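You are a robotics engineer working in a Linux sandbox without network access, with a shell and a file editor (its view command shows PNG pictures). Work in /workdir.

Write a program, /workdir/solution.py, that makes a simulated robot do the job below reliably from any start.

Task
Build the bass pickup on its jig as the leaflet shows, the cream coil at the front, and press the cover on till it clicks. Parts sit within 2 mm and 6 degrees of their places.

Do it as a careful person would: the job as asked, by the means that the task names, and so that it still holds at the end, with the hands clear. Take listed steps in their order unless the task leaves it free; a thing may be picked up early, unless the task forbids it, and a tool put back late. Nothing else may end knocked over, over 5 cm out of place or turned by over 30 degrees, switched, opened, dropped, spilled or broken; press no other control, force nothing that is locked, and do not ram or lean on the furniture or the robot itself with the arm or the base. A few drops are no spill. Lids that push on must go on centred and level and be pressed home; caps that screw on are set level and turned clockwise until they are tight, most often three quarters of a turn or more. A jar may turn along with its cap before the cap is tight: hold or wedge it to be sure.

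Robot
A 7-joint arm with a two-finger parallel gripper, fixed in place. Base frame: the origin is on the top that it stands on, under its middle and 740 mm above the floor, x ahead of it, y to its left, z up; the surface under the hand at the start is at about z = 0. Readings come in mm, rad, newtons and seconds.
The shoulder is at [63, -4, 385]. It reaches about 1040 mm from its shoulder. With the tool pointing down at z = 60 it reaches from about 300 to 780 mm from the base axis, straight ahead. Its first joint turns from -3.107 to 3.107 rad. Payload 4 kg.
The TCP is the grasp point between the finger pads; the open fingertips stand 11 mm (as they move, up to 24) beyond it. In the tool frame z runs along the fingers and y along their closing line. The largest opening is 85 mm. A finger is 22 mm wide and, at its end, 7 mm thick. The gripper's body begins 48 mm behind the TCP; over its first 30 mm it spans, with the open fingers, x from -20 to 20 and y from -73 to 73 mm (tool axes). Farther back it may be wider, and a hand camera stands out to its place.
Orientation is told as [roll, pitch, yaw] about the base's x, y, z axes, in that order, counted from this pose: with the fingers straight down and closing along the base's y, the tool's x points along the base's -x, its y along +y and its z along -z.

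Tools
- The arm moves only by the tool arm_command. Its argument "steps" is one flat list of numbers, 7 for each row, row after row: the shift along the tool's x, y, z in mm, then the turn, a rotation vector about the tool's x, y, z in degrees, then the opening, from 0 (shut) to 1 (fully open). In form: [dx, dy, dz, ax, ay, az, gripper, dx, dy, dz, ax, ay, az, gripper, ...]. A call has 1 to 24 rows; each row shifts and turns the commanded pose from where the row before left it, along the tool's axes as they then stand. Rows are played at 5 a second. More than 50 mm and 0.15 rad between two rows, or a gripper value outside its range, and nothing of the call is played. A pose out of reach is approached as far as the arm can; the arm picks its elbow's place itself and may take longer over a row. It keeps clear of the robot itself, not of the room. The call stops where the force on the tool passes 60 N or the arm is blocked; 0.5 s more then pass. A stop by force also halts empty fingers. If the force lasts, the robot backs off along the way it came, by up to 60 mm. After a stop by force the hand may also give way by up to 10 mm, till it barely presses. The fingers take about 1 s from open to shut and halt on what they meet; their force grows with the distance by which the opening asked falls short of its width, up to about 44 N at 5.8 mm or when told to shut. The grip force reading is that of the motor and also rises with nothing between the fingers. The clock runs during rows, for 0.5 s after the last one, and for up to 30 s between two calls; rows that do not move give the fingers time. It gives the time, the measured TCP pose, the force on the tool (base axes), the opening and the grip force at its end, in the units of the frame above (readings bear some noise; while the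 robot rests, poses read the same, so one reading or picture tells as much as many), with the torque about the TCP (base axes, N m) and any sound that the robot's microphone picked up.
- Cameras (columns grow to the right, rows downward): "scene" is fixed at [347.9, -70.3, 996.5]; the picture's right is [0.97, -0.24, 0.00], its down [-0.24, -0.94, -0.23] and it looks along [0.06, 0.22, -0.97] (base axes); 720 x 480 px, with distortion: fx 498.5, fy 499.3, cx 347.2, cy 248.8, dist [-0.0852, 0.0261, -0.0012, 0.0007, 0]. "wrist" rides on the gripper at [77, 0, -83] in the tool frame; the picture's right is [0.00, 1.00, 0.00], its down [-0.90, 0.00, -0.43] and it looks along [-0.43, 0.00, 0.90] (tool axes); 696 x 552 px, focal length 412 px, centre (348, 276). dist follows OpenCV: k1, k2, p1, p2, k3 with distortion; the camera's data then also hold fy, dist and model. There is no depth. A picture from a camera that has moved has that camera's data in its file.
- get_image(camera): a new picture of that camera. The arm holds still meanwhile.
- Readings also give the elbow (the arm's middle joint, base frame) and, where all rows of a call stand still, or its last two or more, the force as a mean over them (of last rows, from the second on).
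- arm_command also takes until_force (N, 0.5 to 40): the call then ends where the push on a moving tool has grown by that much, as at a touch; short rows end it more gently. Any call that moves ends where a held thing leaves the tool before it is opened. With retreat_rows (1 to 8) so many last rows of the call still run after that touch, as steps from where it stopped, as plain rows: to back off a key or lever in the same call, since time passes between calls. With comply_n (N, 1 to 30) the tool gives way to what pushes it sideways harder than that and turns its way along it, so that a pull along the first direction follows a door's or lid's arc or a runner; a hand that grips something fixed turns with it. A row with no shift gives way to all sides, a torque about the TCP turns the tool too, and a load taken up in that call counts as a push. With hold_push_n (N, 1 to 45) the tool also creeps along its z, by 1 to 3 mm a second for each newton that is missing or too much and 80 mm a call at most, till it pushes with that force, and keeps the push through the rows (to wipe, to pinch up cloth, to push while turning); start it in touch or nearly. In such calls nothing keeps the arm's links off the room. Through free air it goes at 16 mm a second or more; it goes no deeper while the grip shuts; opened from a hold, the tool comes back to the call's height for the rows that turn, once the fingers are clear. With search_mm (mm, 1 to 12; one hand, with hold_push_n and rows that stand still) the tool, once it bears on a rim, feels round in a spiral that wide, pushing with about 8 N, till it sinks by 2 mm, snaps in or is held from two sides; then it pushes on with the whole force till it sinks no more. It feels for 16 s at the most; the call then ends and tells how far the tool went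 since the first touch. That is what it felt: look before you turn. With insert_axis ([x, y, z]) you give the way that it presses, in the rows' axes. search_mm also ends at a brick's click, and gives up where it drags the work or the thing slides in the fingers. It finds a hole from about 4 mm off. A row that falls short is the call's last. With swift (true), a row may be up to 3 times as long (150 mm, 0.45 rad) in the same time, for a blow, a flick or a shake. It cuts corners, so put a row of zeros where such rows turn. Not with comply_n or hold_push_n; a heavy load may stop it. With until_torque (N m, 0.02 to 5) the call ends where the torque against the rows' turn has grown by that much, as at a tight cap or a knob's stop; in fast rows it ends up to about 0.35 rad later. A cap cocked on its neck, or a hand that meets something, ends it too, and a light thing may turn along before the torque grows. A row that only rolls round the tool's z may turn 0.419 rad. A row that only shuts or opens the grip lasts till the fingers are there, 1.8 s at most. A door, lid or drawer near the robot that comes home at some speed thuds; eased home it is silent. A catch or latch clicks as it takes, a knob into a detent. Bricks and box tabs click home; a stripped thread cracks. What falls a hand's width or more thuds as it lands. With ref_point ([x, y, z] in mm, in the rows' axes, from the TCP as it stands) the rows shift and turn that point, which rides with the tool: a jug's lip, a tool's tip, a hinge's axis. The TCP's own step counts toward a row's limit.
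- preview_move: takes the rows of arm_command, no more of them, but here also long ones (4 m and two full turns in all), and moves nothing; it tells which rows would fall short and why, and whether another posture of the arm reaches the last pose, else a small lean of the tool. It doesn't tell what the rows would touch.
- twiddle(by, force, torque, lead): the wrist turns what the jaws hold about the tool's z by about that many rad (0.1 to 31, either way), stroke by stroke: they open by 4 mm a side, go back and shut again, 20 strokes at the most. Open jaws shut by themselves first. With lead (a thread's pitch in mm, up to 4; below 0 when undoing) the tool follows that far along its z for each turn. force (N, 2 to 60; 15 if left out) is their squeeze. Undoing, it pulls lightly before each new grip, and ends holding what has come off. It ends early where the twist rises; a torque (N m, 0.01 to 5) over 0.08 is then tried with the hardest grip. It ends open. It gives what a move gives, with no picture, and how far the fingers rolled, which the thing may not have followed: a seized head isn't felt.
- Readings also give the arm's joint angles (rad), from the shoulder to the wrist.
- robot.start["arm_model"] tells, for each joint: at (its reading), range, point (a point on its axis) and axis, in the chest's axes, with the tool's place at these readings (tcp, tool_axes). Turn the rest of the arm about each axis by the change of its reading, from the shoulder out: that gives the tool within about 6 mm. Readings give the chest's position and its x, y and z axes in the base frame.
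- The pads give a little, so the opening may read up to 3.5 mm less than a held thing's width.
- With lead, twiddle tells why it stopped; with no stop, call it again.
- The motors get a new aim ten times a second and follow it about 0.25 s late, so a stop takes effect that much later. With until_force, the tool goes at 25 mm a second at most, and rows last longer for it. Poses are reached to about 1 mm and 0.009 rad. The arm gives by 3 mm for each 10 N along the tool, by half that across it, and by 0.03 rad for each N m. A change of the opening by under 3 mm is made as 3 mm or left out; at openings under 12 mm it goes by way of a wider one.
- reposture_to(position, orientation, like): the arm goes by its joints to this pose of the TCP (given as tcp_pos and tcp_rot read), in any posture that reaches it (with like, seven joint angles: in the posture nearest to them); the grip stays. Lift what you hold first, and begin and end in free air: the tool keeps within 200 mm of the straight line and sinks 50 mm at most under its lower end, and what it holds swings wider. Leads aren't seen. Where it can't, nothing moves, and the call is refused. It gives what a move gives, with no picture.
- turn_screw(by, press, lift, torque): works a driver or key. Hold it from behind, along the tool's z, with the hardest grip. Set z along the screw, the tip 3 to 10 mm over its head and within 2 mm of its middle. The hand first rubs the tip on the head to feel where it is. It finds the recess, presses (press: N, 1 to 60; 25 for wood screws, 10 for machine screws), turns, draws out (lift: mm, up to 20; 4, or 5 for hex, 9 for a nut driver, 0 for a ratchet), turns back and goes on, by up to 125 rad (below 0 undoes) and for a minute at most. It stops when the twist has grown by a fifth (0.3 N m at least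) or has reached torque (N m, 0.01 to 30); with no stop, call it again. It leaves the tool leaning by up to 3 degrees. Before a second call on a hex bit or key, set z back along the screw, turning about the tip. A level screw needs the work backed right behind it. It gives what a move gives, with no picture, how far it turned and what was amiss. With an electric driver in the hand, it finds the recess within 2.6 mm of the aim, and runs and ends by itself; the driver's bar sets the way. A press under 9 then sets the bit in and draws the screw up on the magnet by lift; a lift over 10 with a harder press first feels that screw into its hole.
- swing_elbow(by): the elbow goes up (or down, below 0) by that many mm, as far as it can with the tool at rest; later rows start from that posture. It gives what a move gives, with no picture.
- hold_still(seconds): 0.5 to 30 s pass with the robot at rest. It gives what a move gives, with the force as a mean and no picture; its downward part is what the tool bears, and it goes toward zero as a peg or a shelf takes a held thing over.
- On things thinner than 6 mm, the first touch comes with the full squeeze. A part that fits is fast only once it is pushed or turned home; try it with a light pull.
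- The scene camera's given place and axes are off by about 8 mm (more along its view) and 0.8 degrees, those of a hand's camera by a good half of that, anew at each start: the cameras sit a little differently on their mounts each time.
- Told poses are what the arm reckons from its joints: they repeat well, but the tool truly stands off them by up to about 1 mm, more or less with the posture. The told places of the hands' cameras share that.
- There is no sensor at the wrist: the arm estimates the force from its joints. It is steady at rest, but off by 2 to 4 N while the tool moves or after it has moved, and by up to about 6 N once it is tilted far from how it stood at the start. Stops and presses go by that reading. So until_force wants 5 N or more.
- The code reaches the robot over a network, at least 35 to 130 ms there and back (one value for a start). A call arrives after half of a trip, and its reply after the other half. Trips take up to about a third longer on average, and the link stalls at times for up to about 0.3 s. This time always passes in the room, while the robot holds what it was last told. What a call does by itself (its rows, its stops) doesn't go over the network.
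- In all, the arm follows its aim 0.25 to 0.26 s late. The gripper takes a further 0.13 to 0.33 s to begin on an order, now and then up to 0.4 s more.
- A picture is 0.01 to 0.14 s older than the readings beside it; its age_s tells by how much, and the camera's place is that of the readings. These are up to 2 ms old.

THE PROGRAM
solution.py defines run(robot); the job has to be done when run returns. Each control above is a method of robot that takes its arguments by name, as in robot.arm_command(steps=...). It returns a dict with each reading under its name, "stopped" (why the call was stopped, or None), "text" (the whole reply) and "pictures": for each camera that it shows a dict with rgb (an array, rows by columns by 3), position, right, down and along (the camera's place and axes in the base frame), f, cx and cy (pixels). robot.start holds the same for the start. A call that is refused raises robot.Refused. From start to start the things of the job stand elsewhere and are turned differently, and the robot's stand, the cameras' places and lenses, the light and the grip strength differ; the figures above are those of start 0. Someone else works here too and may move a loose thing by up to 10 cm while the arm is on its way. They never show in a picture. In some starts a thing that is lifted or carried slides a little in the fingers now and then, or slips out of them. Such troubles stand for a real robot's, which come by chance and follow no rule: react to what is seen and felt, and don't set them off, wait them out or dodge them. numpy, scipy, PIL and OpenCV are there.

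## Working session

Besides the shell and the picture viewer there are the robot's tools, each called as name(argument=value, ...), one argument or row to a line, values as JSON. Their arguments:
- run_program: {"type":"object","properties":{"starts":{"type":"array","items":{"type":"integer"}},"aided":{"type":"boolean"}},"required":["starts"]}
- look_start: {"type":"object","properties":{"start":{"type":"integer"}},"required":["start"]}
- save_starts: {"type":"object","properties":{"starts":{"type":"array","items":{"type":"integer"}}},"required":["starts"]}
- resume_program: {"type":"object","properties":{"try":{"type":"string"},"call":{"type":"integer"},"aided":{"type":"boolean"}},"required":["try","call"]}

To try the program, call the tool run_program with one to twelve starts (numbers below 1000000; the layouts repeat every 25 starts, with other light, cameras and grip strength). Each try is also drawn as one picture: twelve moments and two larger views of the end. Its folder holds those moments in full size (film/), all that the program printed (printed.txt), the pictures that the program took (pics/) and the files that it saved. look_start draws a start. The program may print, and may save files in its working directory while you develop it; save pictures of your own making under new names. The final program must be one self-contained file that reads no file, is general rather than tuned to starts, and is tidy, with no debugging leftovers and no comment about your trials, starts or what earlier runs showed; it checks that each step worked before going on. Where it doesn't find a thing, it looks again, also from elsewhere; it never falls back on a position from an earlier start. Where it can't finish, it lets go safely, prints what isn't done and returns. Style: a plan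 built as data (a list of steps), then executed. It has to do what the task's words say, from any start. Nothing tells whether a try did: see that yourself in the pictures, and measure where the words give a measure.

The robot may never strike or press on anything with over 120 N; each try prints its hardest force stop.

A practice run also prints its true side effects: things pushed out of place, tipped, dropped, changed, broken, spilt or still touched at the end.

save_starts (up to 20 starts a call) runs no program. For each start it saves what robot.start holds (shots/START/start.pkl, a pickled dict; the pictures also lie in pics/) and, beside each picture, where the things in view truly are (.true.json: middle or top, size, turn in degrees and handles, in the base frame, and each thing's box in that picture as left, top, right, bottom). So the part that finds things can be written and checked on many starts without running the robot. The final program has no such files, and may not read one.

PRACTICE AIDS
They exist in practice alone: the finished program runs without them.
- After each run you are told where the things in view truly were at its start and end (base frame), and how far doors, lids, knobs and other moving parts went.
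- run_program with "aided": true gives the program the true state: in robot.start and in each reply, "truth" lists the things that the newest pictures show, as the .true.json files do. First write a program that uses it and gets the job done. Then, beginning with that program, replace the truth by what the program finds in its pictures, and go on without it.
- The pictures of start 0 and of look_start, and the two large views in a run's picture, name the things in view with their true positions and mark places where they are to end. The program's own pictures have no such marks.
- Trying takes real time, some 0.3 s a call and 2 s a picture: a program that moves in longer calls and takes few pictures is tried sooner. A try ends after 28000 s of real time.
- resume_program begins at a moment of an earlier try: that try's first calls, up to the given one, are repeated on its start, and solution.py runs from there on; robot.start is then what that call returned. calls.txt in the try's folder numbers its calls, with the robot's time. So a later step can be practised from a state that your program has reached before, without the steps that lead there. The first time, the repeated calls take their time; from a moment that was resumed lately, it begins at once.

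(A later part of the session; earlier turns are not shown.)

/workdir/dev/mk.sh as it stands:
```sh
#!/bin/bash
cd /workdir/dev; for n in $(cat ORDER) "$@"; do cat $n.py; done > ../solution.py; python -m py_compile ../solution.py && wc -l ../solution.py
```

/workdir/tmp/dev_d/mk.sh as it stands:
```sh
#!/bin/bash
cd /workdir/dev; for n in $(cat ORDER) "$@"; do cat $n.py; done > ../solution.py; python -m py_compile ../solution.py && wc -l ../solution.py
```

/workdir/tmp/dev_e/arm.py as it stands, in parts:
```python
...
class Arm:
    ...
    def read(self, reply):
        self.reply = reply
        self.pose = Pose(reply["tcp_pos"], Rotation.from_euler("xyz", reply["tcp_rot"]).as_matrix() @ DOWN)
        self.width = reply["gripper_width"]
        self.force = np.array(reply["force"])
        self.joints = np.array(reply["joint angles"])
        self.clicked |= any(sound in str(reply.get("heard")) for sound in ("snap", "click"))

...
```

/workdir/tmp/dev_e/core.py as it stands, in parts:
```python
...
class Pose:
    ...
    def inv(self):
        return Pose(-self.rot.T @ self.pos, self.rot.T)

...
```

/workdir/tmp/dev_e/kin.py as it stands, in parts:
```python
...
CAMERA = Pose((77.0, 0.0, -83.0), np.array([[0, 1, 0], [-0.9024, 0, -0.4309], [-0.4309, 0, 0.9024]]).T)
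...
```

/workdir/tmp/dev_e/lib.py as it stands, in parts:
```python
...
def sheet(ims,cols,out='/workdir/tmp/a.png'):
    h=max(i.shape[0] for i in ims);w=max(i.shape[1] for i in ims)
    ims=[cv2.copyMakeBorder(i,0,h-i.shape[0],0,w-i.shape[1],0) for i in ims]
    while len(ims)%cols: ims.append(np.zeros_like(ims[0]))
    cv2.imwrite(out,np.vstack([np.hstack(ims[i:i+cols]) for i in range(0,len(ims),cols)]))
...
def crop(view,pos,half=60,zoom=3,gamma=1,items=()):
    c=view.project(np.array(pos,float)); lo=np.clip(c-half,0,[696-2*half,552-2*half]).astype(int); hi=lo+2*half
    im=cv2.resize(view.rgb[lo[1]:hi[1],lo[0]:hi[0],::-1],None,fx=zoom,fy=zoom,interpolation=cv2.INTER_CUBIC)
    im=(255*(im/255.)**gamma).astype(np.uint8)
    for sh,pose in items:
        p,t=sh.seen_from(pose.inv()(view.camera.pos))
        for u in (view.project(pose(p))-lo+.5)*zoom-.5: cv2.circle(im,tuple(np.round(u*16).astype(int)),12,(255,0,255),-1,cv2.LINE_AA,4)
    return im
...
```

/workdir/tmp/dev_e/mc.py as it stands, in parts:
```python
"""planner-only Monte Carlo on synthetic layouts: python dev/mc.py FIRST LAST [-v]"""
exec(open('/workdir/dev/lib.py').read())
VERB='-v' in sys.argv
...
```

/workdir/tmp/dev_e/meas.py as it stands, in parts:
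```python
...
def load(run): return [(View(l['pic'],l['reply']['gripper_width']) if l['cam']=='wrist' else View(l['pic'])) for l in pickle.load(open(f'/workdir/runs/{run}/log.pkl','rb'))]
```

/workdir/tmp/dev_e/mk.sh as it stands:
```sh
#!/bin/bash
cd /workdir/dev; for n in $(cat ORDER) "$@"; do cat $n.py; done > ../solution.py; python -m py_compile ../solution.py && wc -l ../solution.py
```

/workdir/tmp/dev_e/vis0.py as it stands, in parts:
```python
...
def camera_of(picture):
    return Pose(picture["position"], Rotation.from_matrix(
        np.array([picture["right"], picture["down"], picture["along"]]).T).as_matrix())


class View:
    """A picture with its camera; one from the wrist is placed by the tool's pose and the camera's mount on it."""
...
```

run_program(
  starts=[276,277,278,279,280,281,282,283,284,285,286,287],
)

```text
start 276: the program ran to its end; ended at 555 s after 260 calls; force stops 0; side effects: none; picture: runs/065_start276/film.png
truly, at the start (base frame, mm): pickup base plate middle [741.0, -537.0, 20.0], turned -64.0 degrees; ceramic bar middle [569.0, -55.0, 14.0], turned -59.0 degrees; maple spacer middle [540.0, -73.0, 14.0], turned -59.0 degrees; cream coil middle [825.0, -323.0, 6.0], turned -18.0 degrees; maple spacer middle [598.0, -38.0, 14.0], turned -59.0 degrees; black coil middle [745.0, -252.0, 6.0], turned -64.0 degrees; pole piece middle [626.0, -144.0, 12.0], turned -81.0 degrees; pole piece middle [416.0, -265.0, 12.0], turned 110.0 degrees; pole piece middle [460.0, -284.0, 12.0], turned 24.0 degrees; pole piece middle [647.0, -179.0, 12.0], turned -70.0 degrees; pole piece middle [657.0, -224.0, 12.0], turned 115.0 degrees; pole piece middle [538.0, 35.0, 12.0], turned 72.0 degrees; pole piece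 middle [492.0, -115.0, 12.0], turned -65.0 degrees; pole piece middle [363.0, -131.0, 12.0], turned -11.0 degrees; pickup cover middle [749.0, -380.0, 12.0], turned -57.0 degrees; slotted block middle [569.0, -55.0, 6.0], turned -59.0 degrees
truly, at the end (base frame, mm): pickup base plate middle [601.0, -276.0, 36.0], turned 135.0 degrees; ceramic bar middle [602.0, -277.0, 34.0], turned -45.0 degrees; cream coil middle [593.0, -284.0, 45.0], turned -45.0 degrees; black coil middle [609.0, -268.0, 45.0], turned -45.0 degrees; pole piece middle [600.0, -291.0, 41.0], turned -96.0 degrees; pole piece middle [589.0, -248.0, 41.0], turned 125.0 degrees; pole piece middle [613.0, -305.0, 41.0], turned 41.0 degrees; pole piece middle [586.0, -278.0, 41.0], turned -72.0 degrees; pole piece middle [573.0, -264.0, 41.0], turned 122.0 degrees; pole piece middle [630.0, -288.0, 41.0], turned 63.0 degrees; pole piece middle [603.0, -261.0, 41.0], turned -76.0 degrees; pole piece middle [616.0, -275.0, 41.0], turned -10.0 degrees; pickup cover middle [601.0, -276.0, 41.0], turned -45.0 degrees; pole block middle [455.0, -173.0, 8.0], turned -45.0 degrees; slotted block middle [569.0, -55.0, 6.0], turned -59.0 degrees; plate block middle [689.0, -473.0, 8.0], turned -31.0 degrees
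The pickup is built.

start 277: the program ran to its end; ended at 610 s after 300 calls; force stops 0; side effects: none; picture: runs/065_start277/film.png
truly, at the start (base frame, mm): pickup base plate middle [13.0, -687.0, 18.0], turned 31.0 degrees; ceramic bar middle [101.0, -507.0, 5.0], turned 42.0 degrees; maple spacer middle [254.0, -335.0, 14.0], turned -81.0 degrees; cream coil middle [360.0, -708.0, 6.0], turned -131.0 degrees; maple spacer middle [321.0, -324.0, 14.0], turned -81.0 degrees; black coil middle [364.0, -543.0, 6.0], turned -97.0 degrees; pole piece middle [-4.0, -292.0, 12.0], turned 144.0 degrees; pole piece middle [256.0, -633.0, 12.0], turned -131.0 degrees; pole piece middle [149.0, -639.0, 12.0], turned 67.0 degrees; pole piece middle [308.0, -533.0, 12.0], turned -103.0 degrees; pole piece middle [162.0, -291.0, 5.0], turned -180.0 degrees; pole piece middle [389.0, -476.0, 12.0], turned -49.0 degrees; pole piece middle [318.0, -569.0, 12.0], turned -164.0 degrees; pole piece middle [155.0, -562.0, 12.0], turned 159.0 degrees; pickup cover middle [222.0, -746.0, 12.0], turned -70.0 degrees; pole block middle [132.0, -376.0, 8.0], turned -97.0 degrees
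truly, at the end (base frame, mm): pickup base plate middle [230.0, -520.0, 36.0], turned 90.0 degrees; ceramic bar middle [231.0, -520.0, 34.0], turned 90.0 degrees; maple spacer middle [209.0, -520.0, 34.0], turned -90.0 degrees; cream coil middle [219.0, -520.0, 45.0], turned -90.0 degrees; maple spacer middle [252.0, -520.0, 34.0], turned -90.0 degrees; black coil middle [242.0, -520.0, 45.0], turned -90.0 degrees; pole piece middle [242.0, -529.0, 41.0], turned 170.0 degrees; pole piece middle [219.0, -548.0, 41.0], turned -112.0 degrees; pole piece middle [242.0, -491.0, 41.0], turned 79.0 degrees; pole piece middle [219.0, -492.0, 41.0], turned -99.0 degrees; pole piece middle [242.0, -548.0, 41.0], turned -122.0 degrees; pole piece middle [242.0, -510.0, 41.0], turned -49.0 degrees; pole piece middle [219.0, -530.0, 41.0], turned -169.0 degrees; pole piece middle [219.0, -511.0, 41.0], turned 171.0 degrees; pickup cover middle [230.0, -520.0, 41.0], turned -90.0 degrees; pole block middle [134.0, -376.0, 8.0], turned -98.0 degrees
The pickup is built.

start 278: the program ran to its end; ended at 528 s after 267 calls; force stops 0; side effects: none; picture: runs/065_start278/film.png
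truly, at the start (base frame, mm): pickup base plate middle [152.0, -593.0, 22.0], turned 176.0 degrees; maple spacer middle [263.0, -151.0, 14.0], turned -90.0 degrees; cream coil middle [388.0, -510.0, 6.0], turned -110.0 degrees; maple spacer middle [331.0, -152.0, 14.0], turned -90.0 degrees; black coil middle [311.0, -381.0, 6.0], turned -84.0 degrees; pole piece middle [395.0, -362.0, 12.0], turned 149.0 degrees; pole piece middle [310.0, -261.0, 12.0], turned -8.0 degrees; pole piece middle [329.0, -307.0, 12.0], turned 154.0 degrees; pole piece middle [360.0, -235.0, 12.0], turned -133.0 degrees; pole piece middle [374.0, -323.0, 12.0], turned 30.0 degrees; pole piece middle [82.0, -207.0, 12.0], turned -117.0 degrees; pole piece middle [123.0, -298.0, 12.0], turned 86.0 degrees; pole piece middle [241.0, -505.0, 12.0], turned 157.0 degrees; pickup cover middle [300.0, -530.0, 12.0], turned -84.0 degrees; plate block middle [170.0, -535.0, 8.0], turned -70.0 degrees; leaflet middle [546.0, -361.0, 133.0], turned -95.0 degrees
truly, at the end (base frame, mm): pickup base plate middle [230.0, -320.0, 36.0], turned -90.0 degrees; ceramic bar middle [230.0, -321.0, 34.0], turned 90.0 degrees; cream coil middle [218.0, -321.0, 45.0], turned -90.0 degrees; black coil middle [242.0, -320.0, 45.0], turned -90.0 degrees; pole piece middle [242.0, -311.0, 41.0], turned 132.0 degrees; pole piece middle [218.0, -292.0, 41.0], turned -23.0 degrees; pole piece middle [218.0, -311.0, 41.0], turned 148.0 degrees; pole piece middle [242.0, -292.0, 41.0], turned -160.0 degrees; pole piece middle [219.0, -349.0, 41.0], turned 13.0 degrees; pole piece middle [241.0, -349.0, 41.0], turned -103.0 degrees; pole piece middle [218.0, -330.0, 41.0], turned 114.0 degrees; pole piece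 middle [242.0, -330.0, 41.0], turned 171.0 degrees; pickup cover middle [230.0, -320.0, 41.0], turned -90.0 degrees; pole block middle [200.0, -144.0, 8.0], turned -90.0 degrees; slotted block middle [297.0, -152.0, 6.0], turned -90.0 degrees; plate block middle [170.0, -535.0, 8.0], turned -69.0 degrees
The pickup is built.

start 279: the program ran to its end; ended at 627 s after 296 calls; force stops 0; side effects: none; picture: runs/065_start279/film.png
truly, at the start (base frame, mm): pickup base plate middle [737.0, -238.0, 18.0], turned 142.0 degrees; ceramic bar middle [402.0, -340.0, 5.0], turned 7.0 degrees; maple spacer middle [545.0, -138.0, 14.0], turned -45.0 degrees; cream coil middle [857.0, -315.0, 6.0], turned -63.0 degrees; maple spacer middle [593.0, -90.0, 14.0], turned -45.0 degrees; black coil middle [767.0, -252.0, 6.0], turned -67.0 degrees; pole piece middle [441.0, -399.0, 12.0], turned 8.0 degrees; pole piece middle [513.0, -382.0, 12.0], turned 129.0 degrees; pole piece middle [591.0, -137.0, 21.0], turned 84.0 degrees; pole piece middle [655.0, -135.0, 12.0], turned -31.0 degrees; pole piece middle [658.0, -176.0, 12.0], turned 145.0 degrees; pole piece middle [515.0, -309.0, 12.0], turned -58.0 degrees; pole piece middle [526.0, -177.0, 12.0], turned -38.0 degrees; pole piece middle [579.0, -402.0, 12.0], turned -32.0 degrees; pickup cover middle [829.0, -420.0, 12.0], turned -40.0 degrees; thumb screw middle [359.0, -139.0, 20.0], turned -45.0 degrees
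truly, at the end (base frame, mm): pickup base plate middle [637.0, -311.0, 36.0], turned 135.0 degrees; ceramic bar middle [637.0, -312.0, 34.0], turned -45.0 degrees; maple spacer middle [622.0, -326.0, 34.0], turned -45.0 degrees; cream coil middle [628.0, -319.0, 45.0], turned 135.0 degrees; maple spacer middle [652.0, -297.0, 34.0], turned -45.0 degrees; black coil middle [645.0, -303.0, 45.0], turned -45.0 degrees; pole piece middle [665.0, -323.0, 41.0], turned 39.0 degrees; pole piece middle [648.0, -340.0, 41.0], turned 149.0 degrees; pole piece middle [651.0, -310.0, 41.0], turned 93.0 degrees; pole piece middle [638.0, -296.0, 41.0], turned -34.0 degrees; pole piece middle [635.0, -326.0, 41.0], turned 154.0 degrees; pole piece middle [621.0, -313.0, 41.0], turned -53.0 degrees; pole piece middle [625.0, -283.0, 41.0], turned -97.0 degrees; pole piece middle [608.0, -299.0, 41.0], turned -12.0 degrees; pickup cover middle [637.0, -311.0, 41.0], turned -45.0 degrees; pole block middle [491.0, -208.0, 8.0], turned -45.0 degrees
The pickup is built.

start 280: the program ran to its end; ended at 526 s after 262 calls; force stops 0; side effects: none; picture: runs/065_start280/film.png
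truly, at the start (base frame, mm): pickup base plate middle [118.0, -673.0, 10.0], turned 59.0 degrees; ceramic bar middle [137.0, -480.0, 5.0], turned 71.0 degrees; maple spacer middle [293.0, -239.0, 14.0], turned -90.0 degrees; cream coil middle [358.0, -590.0, 6.0], turned -109.0 degrees; maple spacer middle [361.0, -239.0, 14.0], turned -90.0 degrees; black coil middle [341.0, -362.0, 6.0], turned 73.0 degrees; pole piece middle [40.0, -411.0, 12.0], turned 6.0 degrees; pole piece middle [250.0, -317.0, 12.0], turned 175.0 degrees; pole piece middle [26.0, -314.0, 12.0], turned -37.0 degrees; pole piece middle [157.0, -370.0, 12.0], turned 119.0 degrees; pole piece middle [62.0, -551.0, 12.0], turned 171.0 degrees; pole piece middle [251.0, -533.0, 12.0], turned -177.0 degrees; pole piece middle [104.0, -288.0, 12.0], turned -159.0 degrees; pole piece middle [430.0, -255.0, 12.0], turned 180.0 degrees; pickup cover middle [283.0, -611.0, 12.0], turned -98.0 degrees
truly, at the end (base frame, mm): pickup base plate middle [230.0, -420.0, 36.0], turned 90.0 degrees; ceramic bar middle [229.0, -421.0, 34.0], turned 90.0 degrees; maple spacer middle [209.0, -421.0, 34.0], turned -90.0 degrees; cream coil middle [218.0, -420.0, 45.0], turned -90.0 degrees; black coil middle [242.0, -420.0, 45.0], turned 90.0 degrees; pole piece middle [242.0, -392.0, 41.0], turned 47.0 degrees; pole piece middle [218.0, -411.0, 41.0], turned 176.0 degrees; pole piece middle [242.0, -430.0, 41.0], turned -9.0 degrees; pole piece middle [218.0, -392.0, 41.0], turned 129.0 degrees; pole piece middle [242.0, -411.0, 41.0], turned -166.0 degrees; pole piece middle [218.0, -430.0, 41.0], turned -160.0 degrees; pole piece middle [218.0, -449.0, 41.0], turned -141.0 degrees; pole piece middle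 [242.0, -449.0, 41.0], turned 133.0 degrees; pickup cover middle [230.0, -420.0, 41.0], turned -90.0 degrees; pole block middle [200.0, -244.0, 8.0], turned -90.0 degrees; plate block middle [184.0, -612.0, 8.0], turned -78.0 degrees
The pickup is built.

start 281: the program ran to its end; ended at 542 s after 260 calls; force stops 0; side effects: none; picture: runs/065_start281/film.png
truly, at the start (base frame, mm): pickup base plate middle [548.0, -458.0, 26.0], turned 176.0 degrees; ceramic bar middle [477.0, -351.0, 5.0], turned 7.0 degrees; maple spacer middle [519.0, -120.0, 14.0], turned -42.0 degrees; cream coil middle [863.0, -378.0, 6.0], turned 114.0 degrees; maple spacer middle [564.0, -69.0, 14.0], turned -42.0 degrees; black coil middle [645.0, -198.0, 6.0], turned -37.0 degrees; pole piece middle [728.0, -204.0, 12.0], turned -154.0 degrees; pole piece middle [439.0, -314.0, 12.0], turned 138.0 degrees; pole piece middle [817.0, -289.0, 12.0], turned 105.0 degrees; pole piece middle [497.0, -277.0, 12.0], turned -173.0 degrees; pole piece middle [465.0, -120.0, 12.0], turned 163.0 degrees; pole piece middle [641.0, -140.0, 12.0], turned 35.0 degrees; pole piece middle [682.0, -357.0, 12.0], turned 111.0 degrees; pole piece middle [701.0, -256.0, 12.0], turned 31.0 degrees; pickup cover middle [746.0, -401.0, 12.0], turned -43.0 degrees; slotted block middle [542.0, -95.0, 6.0], turned -42.0 degrees
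truly, at the end (base frame, mm): pickup base plate middle [602.0, -276.0, 36.0], turned -45.0 degrees; ceramic bar middle [602.0, -276.0, 34.0], turned -45.0 degrees; cream coil middle [593.0, -284.0, 45.0], turned 135.0 degrees; black coil middle [610.0, -268.0, 45.0], turned -45.0 degrees; pole piece middle [589.0, -247.0, 41.0], turned -147.0 degrees; pole piece middle [603.0, -261.0, 41.0], turned 158.0 degrees; pole piece middle [630.0, -288.0, 41.0], turned 101.0 degrees; pole piece middle [586.0, -277.0, 41.0], turned -166.0 degrees; pole piece middle [616.0, -274.0, 41.0], turned 131.0 degrees; pole piece middle [613.0, -304.0, 41.0], turned 34.0 degrees; pole piece middle [600.0, -291.0, 41.0], turned 129.0 degrees; pole piece middle [573.0, -264.0, 41.0], turned 43.0 degrees; pickup cover middle [602.0, -276.0, 41.0], turned -45.0 degrees; pole block middle [455.0, -173.0, 8.0], turned -45.0 degrees; slotted block middle [542.0, -95.0, 6.0], turned -42.0 degrees; plate block middle [584.0, -461.0, 8.0], turned -12.0 degrees
The pickup is built.

start 282: the program ran to its end; ended at 555 s after 276 calls; force stops 0; side effects: none; picture: runs/065_start282/film.png
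truly, at the start (base frame, mm): pickup base plate middle [481.0, 100.0, 10.0], turned -145.0 degrees; ceramic bar middle [249.0, 107.0, 5.0], turned 101.0 degrees; maple spacer middle [148.0, 286.0, 14.0], turned 0.0 degrees; cream coil middle [484.0, 394.0, 6.0], turned 0.0 degrees; maple spacer middle [148.0, 354.0, 14.0], turned 0.0 degrees; black coil middle [393.0, 343.0, 6.0], turned -111.0 degrees; pole piece middle [378.0, 156.0, 12.0], turned 157.0 degrees; pole piece middle [324.0, 293.0, 12.0], turned -98.0 degrees; pole piece middle [184.0, 111.0, 12.0], turned -122.0 degrees; pole piece middle [275.0, 381.0, 12.0], turned -31.0 degrees; pole piece middle [200.0, -6.0, 12.0], turned 146.0 degrees; pole piece middle [203.0, 387.0, 12.0], turned 54.0 degrees; pole piece middle [259.0, 328.0, 12.0], turned -103.0 degrees; pole piece middle [310.0, 393.0, 12.0], turned -63.0 degrees; pickup cover middle [512.0, 309.0, 12.0], turned 10.0 degrees; plate block middle [495.0, 180.0, 8.0], turned 0.0 degrees
truly, at the end (base frame, mm): pickup base plate middle [320.0, 230.0, 36.0], turned 0.0 degrees; ceramic bar middle [320.0, 230.0, 34.0], turned 0.0 degrees; cream coil middle [320.0, 218.0, 45.0], turned 0.0 degrees; maple spacer middle [320.0, 251.0, 34.0], turned 0.0 degrees; black coil middle [320.0, 242.0, 45.0], turned 180.0 degrees; pole piece middle [310.0, 218.0, 41.0], turned 151.0 degrees; pole piece middle [291.0, 218.0, 41.0], turned -168.0 degrees; pole piece middle [311.0, 242.0, 41.0], turned -128.0 degrees; pole piece middle [348.0, 218.0, 41.0], turned -61.0 degrees; pole piece middle [349.0, 242.0, 41.0], turned 169.0 degrees; pole piece middle [330.0, 242.0, 41.0], turned 14.0 degrees; pole piece middle [329.0, 218.0, 41.0], turned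 -142.0 degrees; pole piece middle [292.0, 242.0, 41.0], turned -62.0 degrees; pickup cover middle [320.0, 230.0, 41.0], turned 0.0 degrees; pole block middle [144.0, 200.0, 8.0], turned 0.0 degrees; plate block middle [495.0, 180.0, 8.0], turned 0.0 degrees
The pickup is built.

start 283: the program ran to its end; ended at 522 s after 247 calls; force stops 0; side effects: none; picture: runs/065_start283/film.png
truly, at the start (base frame, mm): pickup base plate middle [683.0, -529.0, 18.0], turned 38.0 degrees; ceramic bar middle [593.0, -161.0, 5.0], turned 44.0 degrees; maple spacer middle [513.0, -88.0, 14.0], turned -57.0 degrees; cream coil middle [762.0, -272.0, 6.0], turned -70.0 degrees; maple spacer middle [570.0, -51.0, 14.0], turned -57.0 degrees; black coil middle [693.0, -208.0, 6.0], turned 78.0 degrees; pole piece middle [628.0, -174.0, 12.0], turned 3.0 degrees; pole piece middle [619.0, -411.0, 12.0], turned 159.0 degrees; pole piece middle [684.0, -132.0, 12.0], turned -118.0 degrees; pole piece middle [459.0, -310.0, 12.0], turned -61.0 degrees; pole piece middle [510.0, -407.0, 12.0], turned -45.0 degrees; pole piece middle [450.0, -351.0, 12.0], turned -85.0 degrees; pole piece middle [330.0, -308.0, 12.0], turned -46.0 degrees; pole piece middle [430.0, -291.0, 12.0], turned -7.0 degrees; pickup cover middle [757.0, -387.0, 12.0], turned -43.0 degrees; pole block middle [455.0, -173.0, 8.0], turned -45.0 degrees
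truly, at the end (base frame, mm): pickup base plate middle [601.0, -276.0, 36.0], turned 135.0 degrees; ceramic bar middle [602.0, -276.0, 34.0], turned -45.0 degrees; cream coil middle [593.0, -284.0, 45.0], turned -45.0 degrees; black coil middle [609.0, -268.0, 45.0], turned 135.0 degrees; pole piece middle [573.0, -264.0, 41.0], turned 9.0 degrees; pole piece middle [586.0, -277.0, 41.0], turned 171.0 degrees; pole piece middle [589.0, -247.0, 41.0], turned -123.0 degrees; pole piece middle [600.0, -291.0, 41.0], turned -31.0 degrees; pole piece middle [613.0, -304.0, 41.0], turned -31.0 degrees; pole piece middle [603.0, -261.0, 41.0], turned -56.0 degrees; pole piece middle [630.0, -288.0, 41.0], turned -11.0 degrees; pole piece middle [616.0, -274.0, 41.0], turned 11.0 degrees; pickup cover middle [601.0, -276.0, 41.0], turned -45.0 degrees; pole block middle [455.0, -173.0, 8.0], turned -45.0 degrees; slotted block middle [542.0, -69.0, 6.0], turned -57.0 degrees; leaflet middle [851.0, -102.0, 133.0], turned -41.0 degrees
The pickup is built.

start 284: the program ran to its end; ended at 552 s after 266 calls; force stops 0; side effects: none; picture: runs/065_start284/film.png
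truly, at the start (base frame, mm): pickup base plate middle [359.0, 99.0, 10.0], turned 180.0 degrees; ceramic bar middle [317.0, 51.0, 5.0], turned 7.0 degrees; maple spacer middle [134.0, 290.0, 14.0], turned 1.0 degrees; cream coil middle [450.0, 337.0, 6.0], turned -13.0 degrees; maple spacer middle [132.0, 358.0, 14.0], turned 1.0 degrees; black coil middle [364.0, 347.0, 6.0], turned -75.0 degrees; pole piece middle [284.0, 397.0, 12.0], turned 38.0 degrees; pole piece middle [152.0, 325.0, 21.0], turned 65.0 degrees; pole piece middle [302.0, 366.0, 12.0], turned -47.0 degrees; pole piece middle [438.0, 232.0, 12.0], turned 142.0 degrees; pole piece middle [466.0, 385.0, 12.0], turned -102.0 degrees; pole piece middle [138.0, 264.0, 12.0], turned -81.0 degrees; pole piece middle [460.0, 335.0, 12.0], turned -42.0 degrees; pole piece middle [215.0, 327.0, 12.0], turned -135.0 degrees; pickup cover middle [527.0, 241.0, 12.0], turned 0.0 degrees; leaflet middle [342.0, 530.0, 133.0], turned 2.0 degrees
truly, at the end (base frame, mm): pickup base plate middle [320.0, 230.0, 36.0], turned 180.0 degrees; ceramic bar middle [320.0, 231.0, 34.0], turned 0.0 degrees; cream coil middle [320.0, 218.0, 45.0], turned 0.0 degrees; maple spacer middle [321.0, 251.0, 34.0], turned 0.0 degrees; black coil middle [320.0, 242.0, 45.0], turned 180.0 degrees; pole piece middle [348.0, 218.0, 41.0], turned 11.0 degrees; pole piece middle [310.0, 242.0, 41.0], turned 17.0 degrees; pole piece middle [311.0, 218.0, 41.0], turned -68.0 degrees; pole piece middle [291.0, 218.0, 41.0], turned 144.0 degrees; pole piece middle [330.0, 242.0, 41.0], turned -122.0 degrees; pole piece middle [291.0, 242.0, 41.0], turned -97.0 degrees; pole piece middle [349.0, 242.0, 41.0], turned -51.0 degrees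; pole piece middle [330.0, 218.0, 41.0], turned -163.0 degrees; pickup cover middle [320.0, 230.0, 41.0], turned 0.0 degrees; pole block middle [144.0, 200.0, 8.0], turned 0.0 degrees; plate block middle [495.0, 180.0, 8.0], turned 0.0 degrees
The pickup is built.

start 285: the program ran to its end; ended at 525 s after 259 calls; force stops 0; side effects: none; picture: runs/065_start285/film.png
truly, at the start (base frame, mm): pickup base plate middle [537.0, -445.0, 10.0], turned 74.0 degrees; ceramic bar middle [553.0, -65.0, 14.0], turned -31.0 degrees; maple spacer middle [535.0, -94.0, 14.0], turned -31.0 degrees; cream coil middle [805.0, -240.0, 6.0], turned -28.0 degrees; maple spacer middle [570.0, -36.0, 14.0], turned -31.0 degrees; black coil middle [669.0, -165.0, 6.0], turned -29.0 degrees; pole piece middle [501.0, -325.0, 12.0], turned -175.0 degrees; pole piece middle [380.0, -256.0, 12.0], turned 174.0 degrees; pole piece middle [448.0, -365.0, 12.0], turned -143.0 degrees; pole piece middle [728.0, -240.0, 12.0], turned 27.0 degrees; pole piece middle [503.0, -283.0, 12.0], turned 41.0 degrees; pole piece middle [681.0, -272.0, 12.0], turned -41.0 degrees; pole piece middle [480.0, 21.0, 12.0], turned -8.0 degrees; pole piece middle [480.0, -352.0, 12.0], turned 27.0 degrees; pickup cover middle [767.0, -377.0, 12.0], turned -38.0 degrees; thumb screw middle [323.0, -104.0, 20.0], turned -45.0 degrees
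truly, at the end (base frame, mm): pickup base plate middle [601.0, -276.0, 36.0], turned 135.0 degrees; ceramic bar middle [601.0, -277.0, 34.0], turned -45.0 degrees; cream coil middle [593.0, -284.0, 45.0], turned -45.0 degrees; black coil middle [609.0, -268.0, 45.0], turned -45.0 degrees; pole piece middle [599.0, -291.0, 41.0], turned -147.0 degrees; pole piece middle [616.0, -275.0, 41.0], turned -169.0 degrees; pole piece middle [602.0, -261.0, 41.0], turned -114.0 degrees; pole piece middle [613.0, -304.0, 41.0], turned 34.0 degrees; pole piece middle [586.0, -278.0, 41.0], turned 61.0 degrees; pole piece middle [573.0, -264.0, 41.0], turned -90.0 degrees; pole piece middle [629.0, -288.0, 41.0], turned -34.0 degrees; pole piece middle [589.0, -248.0, 41.0], turned 54.0 degrees; pickup cover middle [601.0, -276.0, 41.0], turned -45.0 degrees; plate block middle [629.0, -407.0, 8.0], turned -29.0 degrees; pole block middle [455.0, -173.0, 8.0], turned -45.0 degrees; slotted block middle [553.0, -65.0, 6.0], turned -31.0 degrees
The pickup is built.

start 286: the program ran to its end; ended at 530 s after 260 calls; force stops 0; side effects: none; picture: runs/065_start286/film.png
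truly, at the start (base frame, mm): pickup base plate middle [621.0, -529.0, 18.0], turned -117.0 degrees; ceramic bar middle [659.0, -133.0, 5.0], turned -128.0 degrees; maple spacer middle [519.0, -115.0, 14.0], turned -45.0 degrees; cream coil middle [857.0, -285.0, 6.0], turned -59.0 degrees; maple spacer middle [567.0, -66.0, 14.0], turned -45.0 degrees; black coil middle [734.0, -189.0, 6.0], turned -166.0 degrees; pole piece middle [684.0, -70.0, 12.0], turned 110.0 degrees; pole piece middle [514.0, -397.0, 12.0], turned -31.0 degrees; pole piece middle [426.0, -359.0, 12.0], turned -108.0 degrees; pole piece middle [471.0, -115.0, 12.0], turned 126.0 degrees; pole piece middle [618.0, -31.0, 12.0], turned -73.0 degrees; pole piece middle [499.0, -337.0, 12.0], turned -21.0 degrees; pole piece middle [469.0, -272.0, 12.0], turned 145.0 degrees; pole piece middle [337.0, -215.0, 12.0], turned 9.0 degrees; pickup cover middle [753.0, -430.0, 12.0], turned -48.0 degrees; pole block middle [455.0, -173.0, 8.0], turned -45.0 degrees
truly, at the end (base frame, mm): pickup base plate middle [601.0, -276.0, 36.0], turned -45.0 degrees; ceramic bar middle [602.0, -276.0, 34.0], turned 135.0 degrees; cream coil middle [593.0, -284.0, 45.0], turned -45.0 degrees; black coil middle [610.0, -267.0, 45.0], turned 135.0 degrees; pole piece middle [603.0, -261.0, 41.0], turned 108.0 degrees; pole piece middle [599.0, -291.0, 41.0], turned -11.0 degrees; pole piece middle [613.0, -304.0, 41.0], turned -81.0 degrees; pole piece middle [589.0, -247.0, 41.0], turned 61.0 degrees; pole piece middle [616.0, -274.0, 41.0], turned -98.0 degrees; pole piece middle [573.0, -264.0, 41.0], turned -3.0 degrees; pole piece middle [586.0, -278.0, 41.0], turned 147.0 degrees; pole piece middle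 [630.0, -287.0, 41.0], turned 39.0 degrees; pickup cover middle [601.0, -276.0, 41.0], turned -45.0 degrees; pole block middle [455.0, -173.0, 8.0], turned -45.0 degrees; slotted block middle [543.0, -91.0, 6.0], turned -45.0 degrees; plate block middle [676.0, -481.0, 8.0], turned -67.0 degrees
The pickup is built.

start 287: the program ran to its end; ended at 615 s after 305 calls; force stops 0; side effects: none; picture: runs/065_start287/film.png
truly, at the start (base frame, mm): pickup base plate middle [723.0, -547.0, 10.0], turned -156.0 degrees; ceramic bar middle [664.0, -138.0, 5.0], turned -29.0 degrees; maple spacer middle [505.0, -104.0, 14.0], turned -55.0 degrees; cream coil middle [817.0, -290.0, 6.0], turned -48.0 degrees; maple spacer middle [560.0, -65.0, 14.0], turned -55.0 degrees; black coil middle [700.0, -249.0, 6.0], turned -45.0 degrees; pole piece middle [613.0, -410.0, 12.0], turned -106.0 degrees; pole piece middle [488.0, -338.0, 12.0], turned -23.0 degrees; pole piece middle [453.0, -346.0, 12.0], turned -168.0 degrees; pole piece middle [561.0, -347.0, 12.0], turned 41.0 degrees; pole piece middle [651.0, -197.0, 12.0], turned 142.0 degrees; pole piece middle [516.0, -390.0, 12.0], turned 168.0 degrees; pole piece middle [558.0, -397.0, 12.0], turned -100.0 degrees; pole piece middle [602.0, -164.0, 12.0], turned -12.0 degrees; pickup cover middle [737.0, -380.0, 12.0], turned -33.0 degrees; thumb screw middle [323.0, -104.0, 20.0], turned -45.0 degrees
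truly, at the end (base frame, mm): pickup base plate middle [601.0, -276.0, 36.0], turned -45.0 degrees; ceramic bar middle [601.0, -277.0, 34.0], turned -45.0 degrees; cream coil middle [593.0, -285.0, 45.0], turned -45.0 degrees; black coil middle [609.0, -268.0, 45.0], turned -45.0 degrees; pole piece middle [603.0, -261.0, 41.0], turned -79.0 degrees; pole piece middle [589.0, -248.0, 41.0], turned -8.0 degrees; pole piece middle [630.0, -288.0, 41.0], turned -135.0 degrees; pole piece middle [573.0, -264.0, 41.0], turned 65.0 degrees; pole piece middle [586.0, -278.0, 41.0], turned 157.0 degrees; pole piece middle [616.0, -274.0, 41.0], turned -169.0 degrees; pole piece middle [613.0, -304.0, 41.0], turned -75.0 degrees; pole piece middle [599.0, -291.0, 41.0], turned 1.0 degrees; pickup cover middle [601.0, -276.0, 41.0], turned -45.0 degrees; pole block middle [455.0, -173.0, 8.0], turned -45.0 degrees; slotted block middle [532.0, -85.0, 6.0], turned -55.0 degrees; plate block middle [690.0, -454.0, 8.0], turned -26.0 degrees
The pickup is built.
```

```bash
cd /workdir; ls runs/065_start276 runs/065_start276/film; ls runs/065_start276/pics | wc -l; grep -il "click\|snap" runs/065_start276/*.txt; tail -5 runs/065_start276/calls.txt
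```

```text
runs/065_start276:
calls.txt
film
film.png
pics
printed.txt
solution.py

runs/065_start276/film:
00_0s.png
01_20s.png
02_43s.png
03_62s.png
04_117s.png
05_153s.png
06_200s.png
07_256s.png
08_316s.png
09_372s.png
10_465s.png
11_555s.png
138
256 547.3 s arm_command
257 548.3 s arm_command
258 549.3 s arm_command
259 553.3 s arm_command
260 554.5 s arm_command
```

View /workdir/runs/065_start287/film.png

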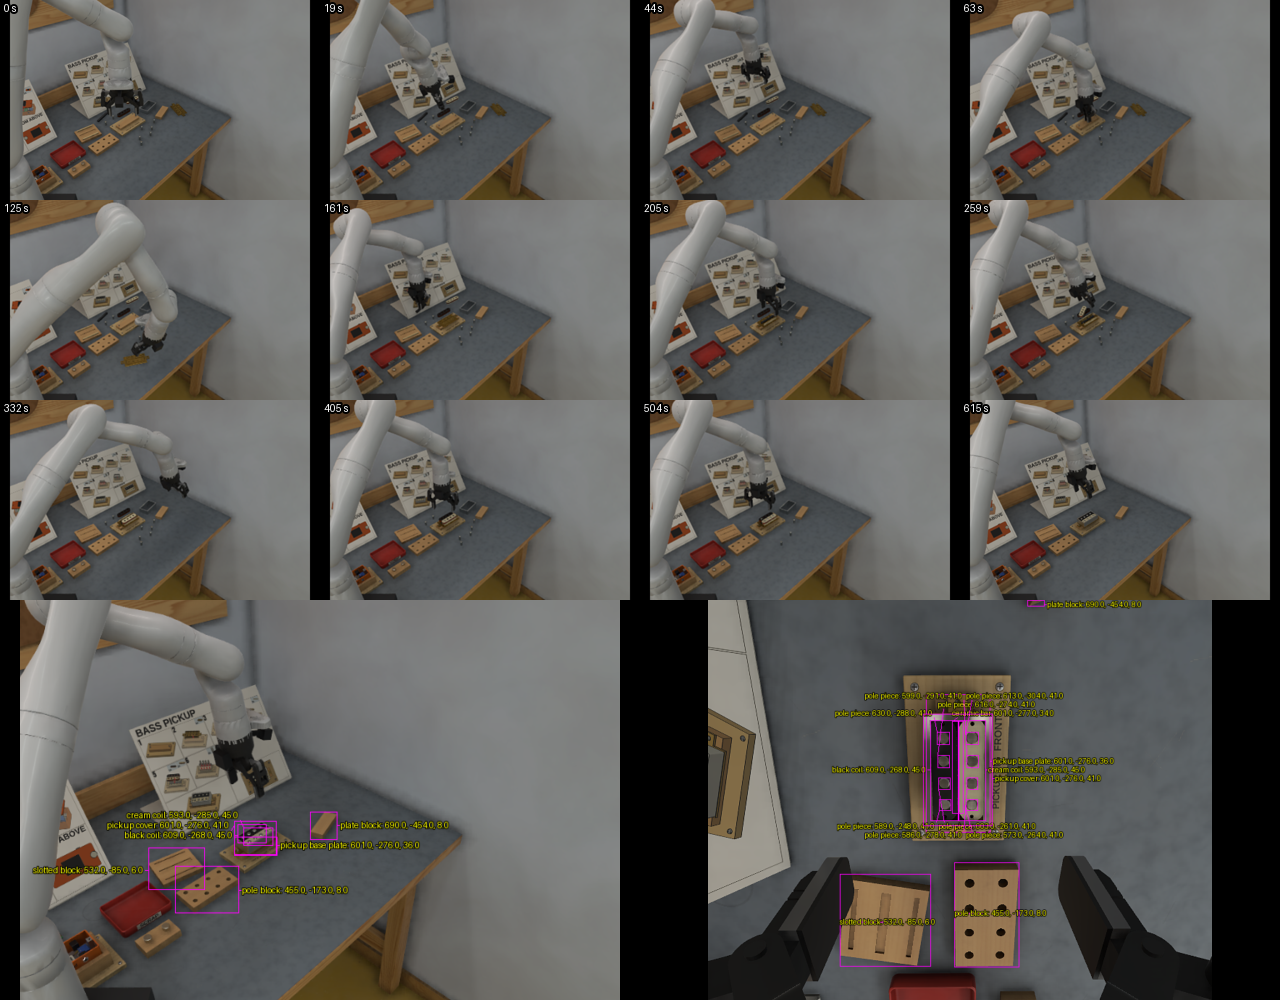

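```bash
cd /workdir; cat > tmp/chk.py <<'E'
exec(open('/workdir/dev/lib.py').read())
RUN=sys.argv[1]
ims=[]
for d in sorted(glob.glob(f'runs/{RUN}_*')):
    P=[]
    for f in sorted(glob.glob(d+'/pics/*wrist.json')):
        pic=json.load(open(f)); P.append((f,camera_of(pic)@CAMERA.inv(),pic))
    work=[(k,p) for k,p in enumerate(P) if abs(p[1].pos[2]-95)<7 and p[1].tilt<0.03]
    c=np.median([p[1]((-40,0,0))[:2] for k,p in work],0)
    work=[(k,p) for k,p in work if np.linalg.norm(p[1]((-40,0,0))[:2]-c)<8]
    ks={k for k,p in work}
    s=''.join('W' if k in ks else 'o' if p[1].pos[2]>140 else 'h' if np.linalg.norm(p[1].pos[:2]-c)<50 else 'g' for k,p in enumerate(P))
    print(d[5:],s)
    import re
    groups=[m.end()-1 for m in re.finditer('hW+',s)]
    f,tool,pic=P[groups[3]]
    pic['rgb']=cv2.imread(f[:-4]+'png')[...,::-1].copy()
    im=crop(View(pic),(*c,35),half=170,zoom=1,gamma=.8)[40:300].copy()
    cv2.putText(im,d[-3:],(5,20),0,.7,(0,0,255),2); ims.append(im)
sheet(ims,4)
E
python tmp/chk.py 065
```

```text
065_start276 oooohohhhooooooooooooggghWghWghWghWghWghWghWghWghWghWghWghWghWghWgh
065_start277 oooohhhhhooooooooooooghWghWghWghWggghWghWghWghWghWghWghWghWghWggoooogooooggghWgh
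065_start278 oooohohhhooooooooooooghWghWghWghWghWghWghWghWghWghWghWghWghWgooooggghWgh
065_start279 oooohohhhooooooooooooghgghgghgghgggghgooooooooooooghgghgghgghggWgghgghgghggWgggghTraceback (most recent call last):
  File "/workdir/tmp/chk.py", line 16, in <module>
    f,tool,pic=P[groups[3]]
                 ~~~~~~^^^
IndexError: list index out of range
```

View /workdir/tmp/a.png

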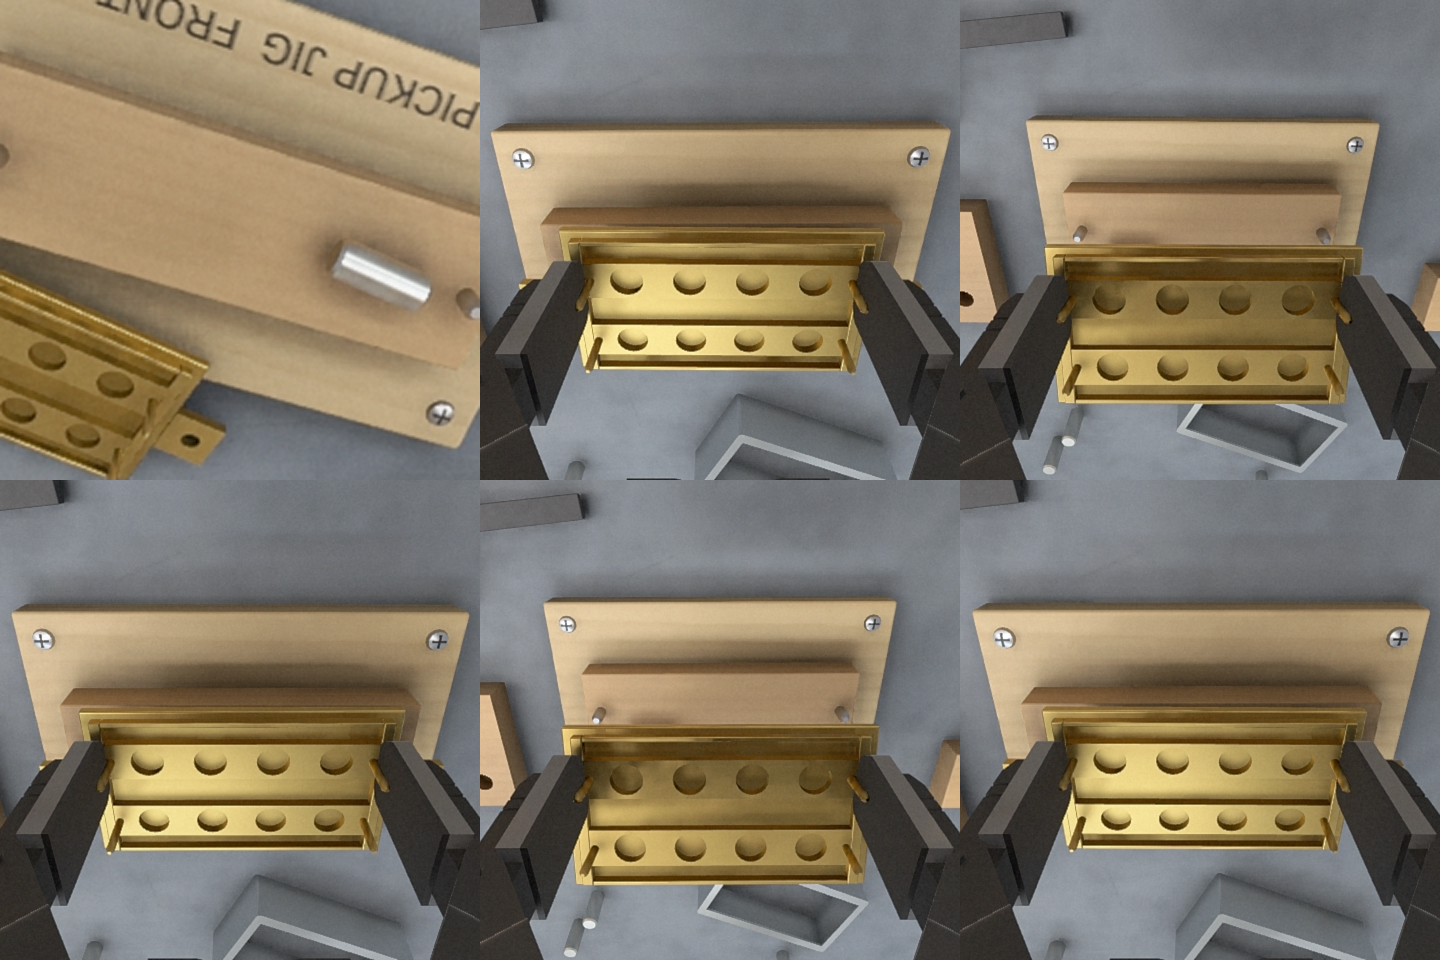

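```bash
cd /workdir; sed -i 's/abs(p\[1\].pos\[2\]-95)<7 and p\[1\].tilt<0.03/abs(p[1].pos[2]-95)<12 and p[1].tilt<0.06/; s/-c)<8\]/-c)<20]/' tmp/chk.py; python tmp/chk.py 065
```

```text
065_start276 oooohohhhooooooooooooggghWghWghWghWghWghWghWghWghWghWghWghWghWgWWgh
065_start277 oooohhhhhooooooooooooghWghWghWghWggghWghWghWghWghWghWghWghWghWggoooogoooogggWWgh
065_start278 oooohohhhooooooooooooghWghWghWghWghWghWghWghWghWghWghWghWghWgoooogggWWgh
065_start279 oooohohhhooooooooooooghWghWghWghWggghWooooooooooooghWghWghWghWgWWghWghWgWWgWWgggh
065_start280 oooohohhhooooooooooooghWgooooghWghWghWghWghWghWghWghWghWghWghWghWgWWgh
065_start281 oooohohhhooooooooooooghWghWghWghWggghWghWghWghWghWghWghWghWghWghWgh
065_start282 oooohohhhooooooooooooghWggghWghWghWghWghWghWghWghWghWghWggghWghWgggWWgh
065_start283 oooohohhhooooooooooooghWghWghWghWghWghWghWghWghWghWghWghWgWWgWWgh
065_start284 oooohohhhooooooooooooghWghWggghWghWggghWghWghWghWghWghWghWghWghWgWWgh
065_start285 oooohohhhoooooooooooogooooghWghWghWghWghWghWghWghWghWghWghWghWgWWgWWgh
065_start286 oooohohhhooooooooooooghWghWghWghWggghWghWghWghWghWghWghWghWghWghWgh
065_start287 oooohohhhooooooooooooggghWghWghWghWgooooWWghWooooooooooooghWghWghWghWghWghWghWghWgWWgh
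```

View /workdir/tmp/a.png

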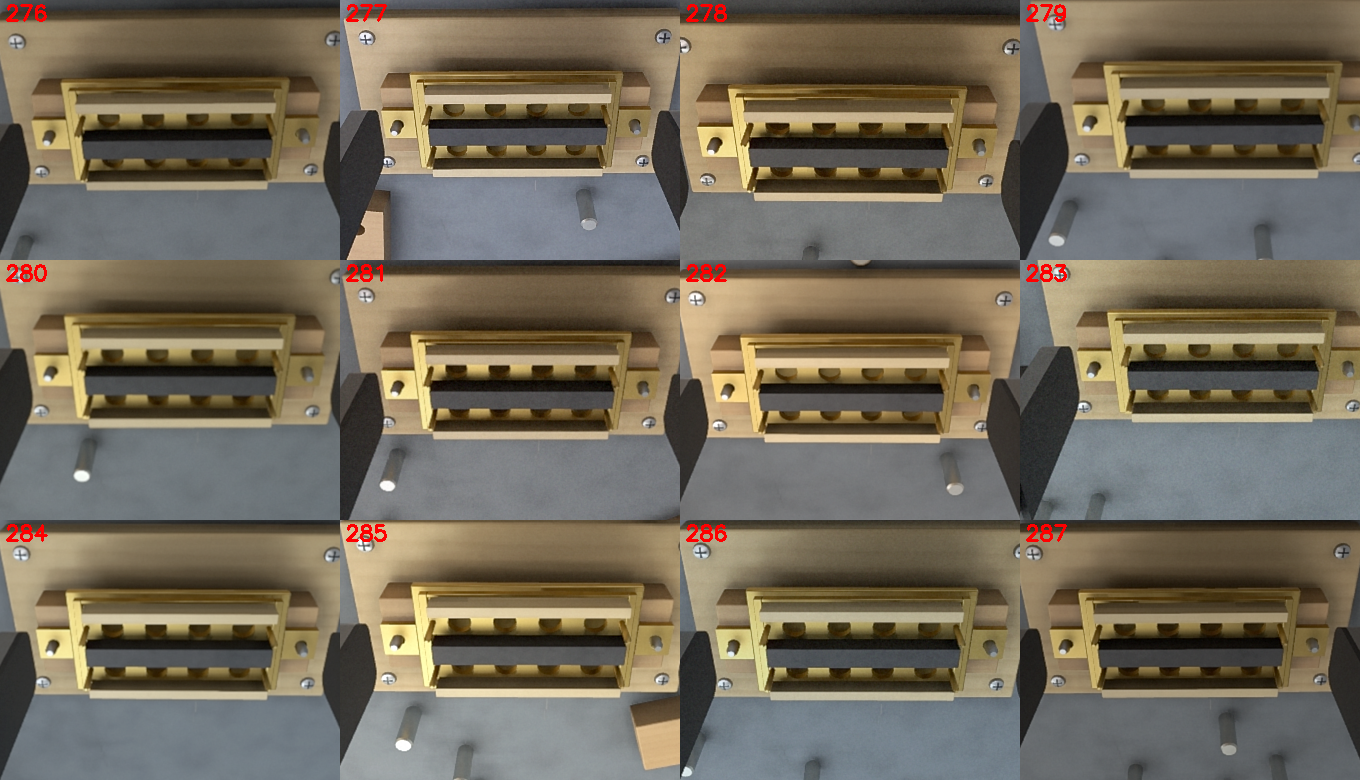

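```bash
cd /workdir; dev/mk.sh
```

```text
1920 ../solution.py
```

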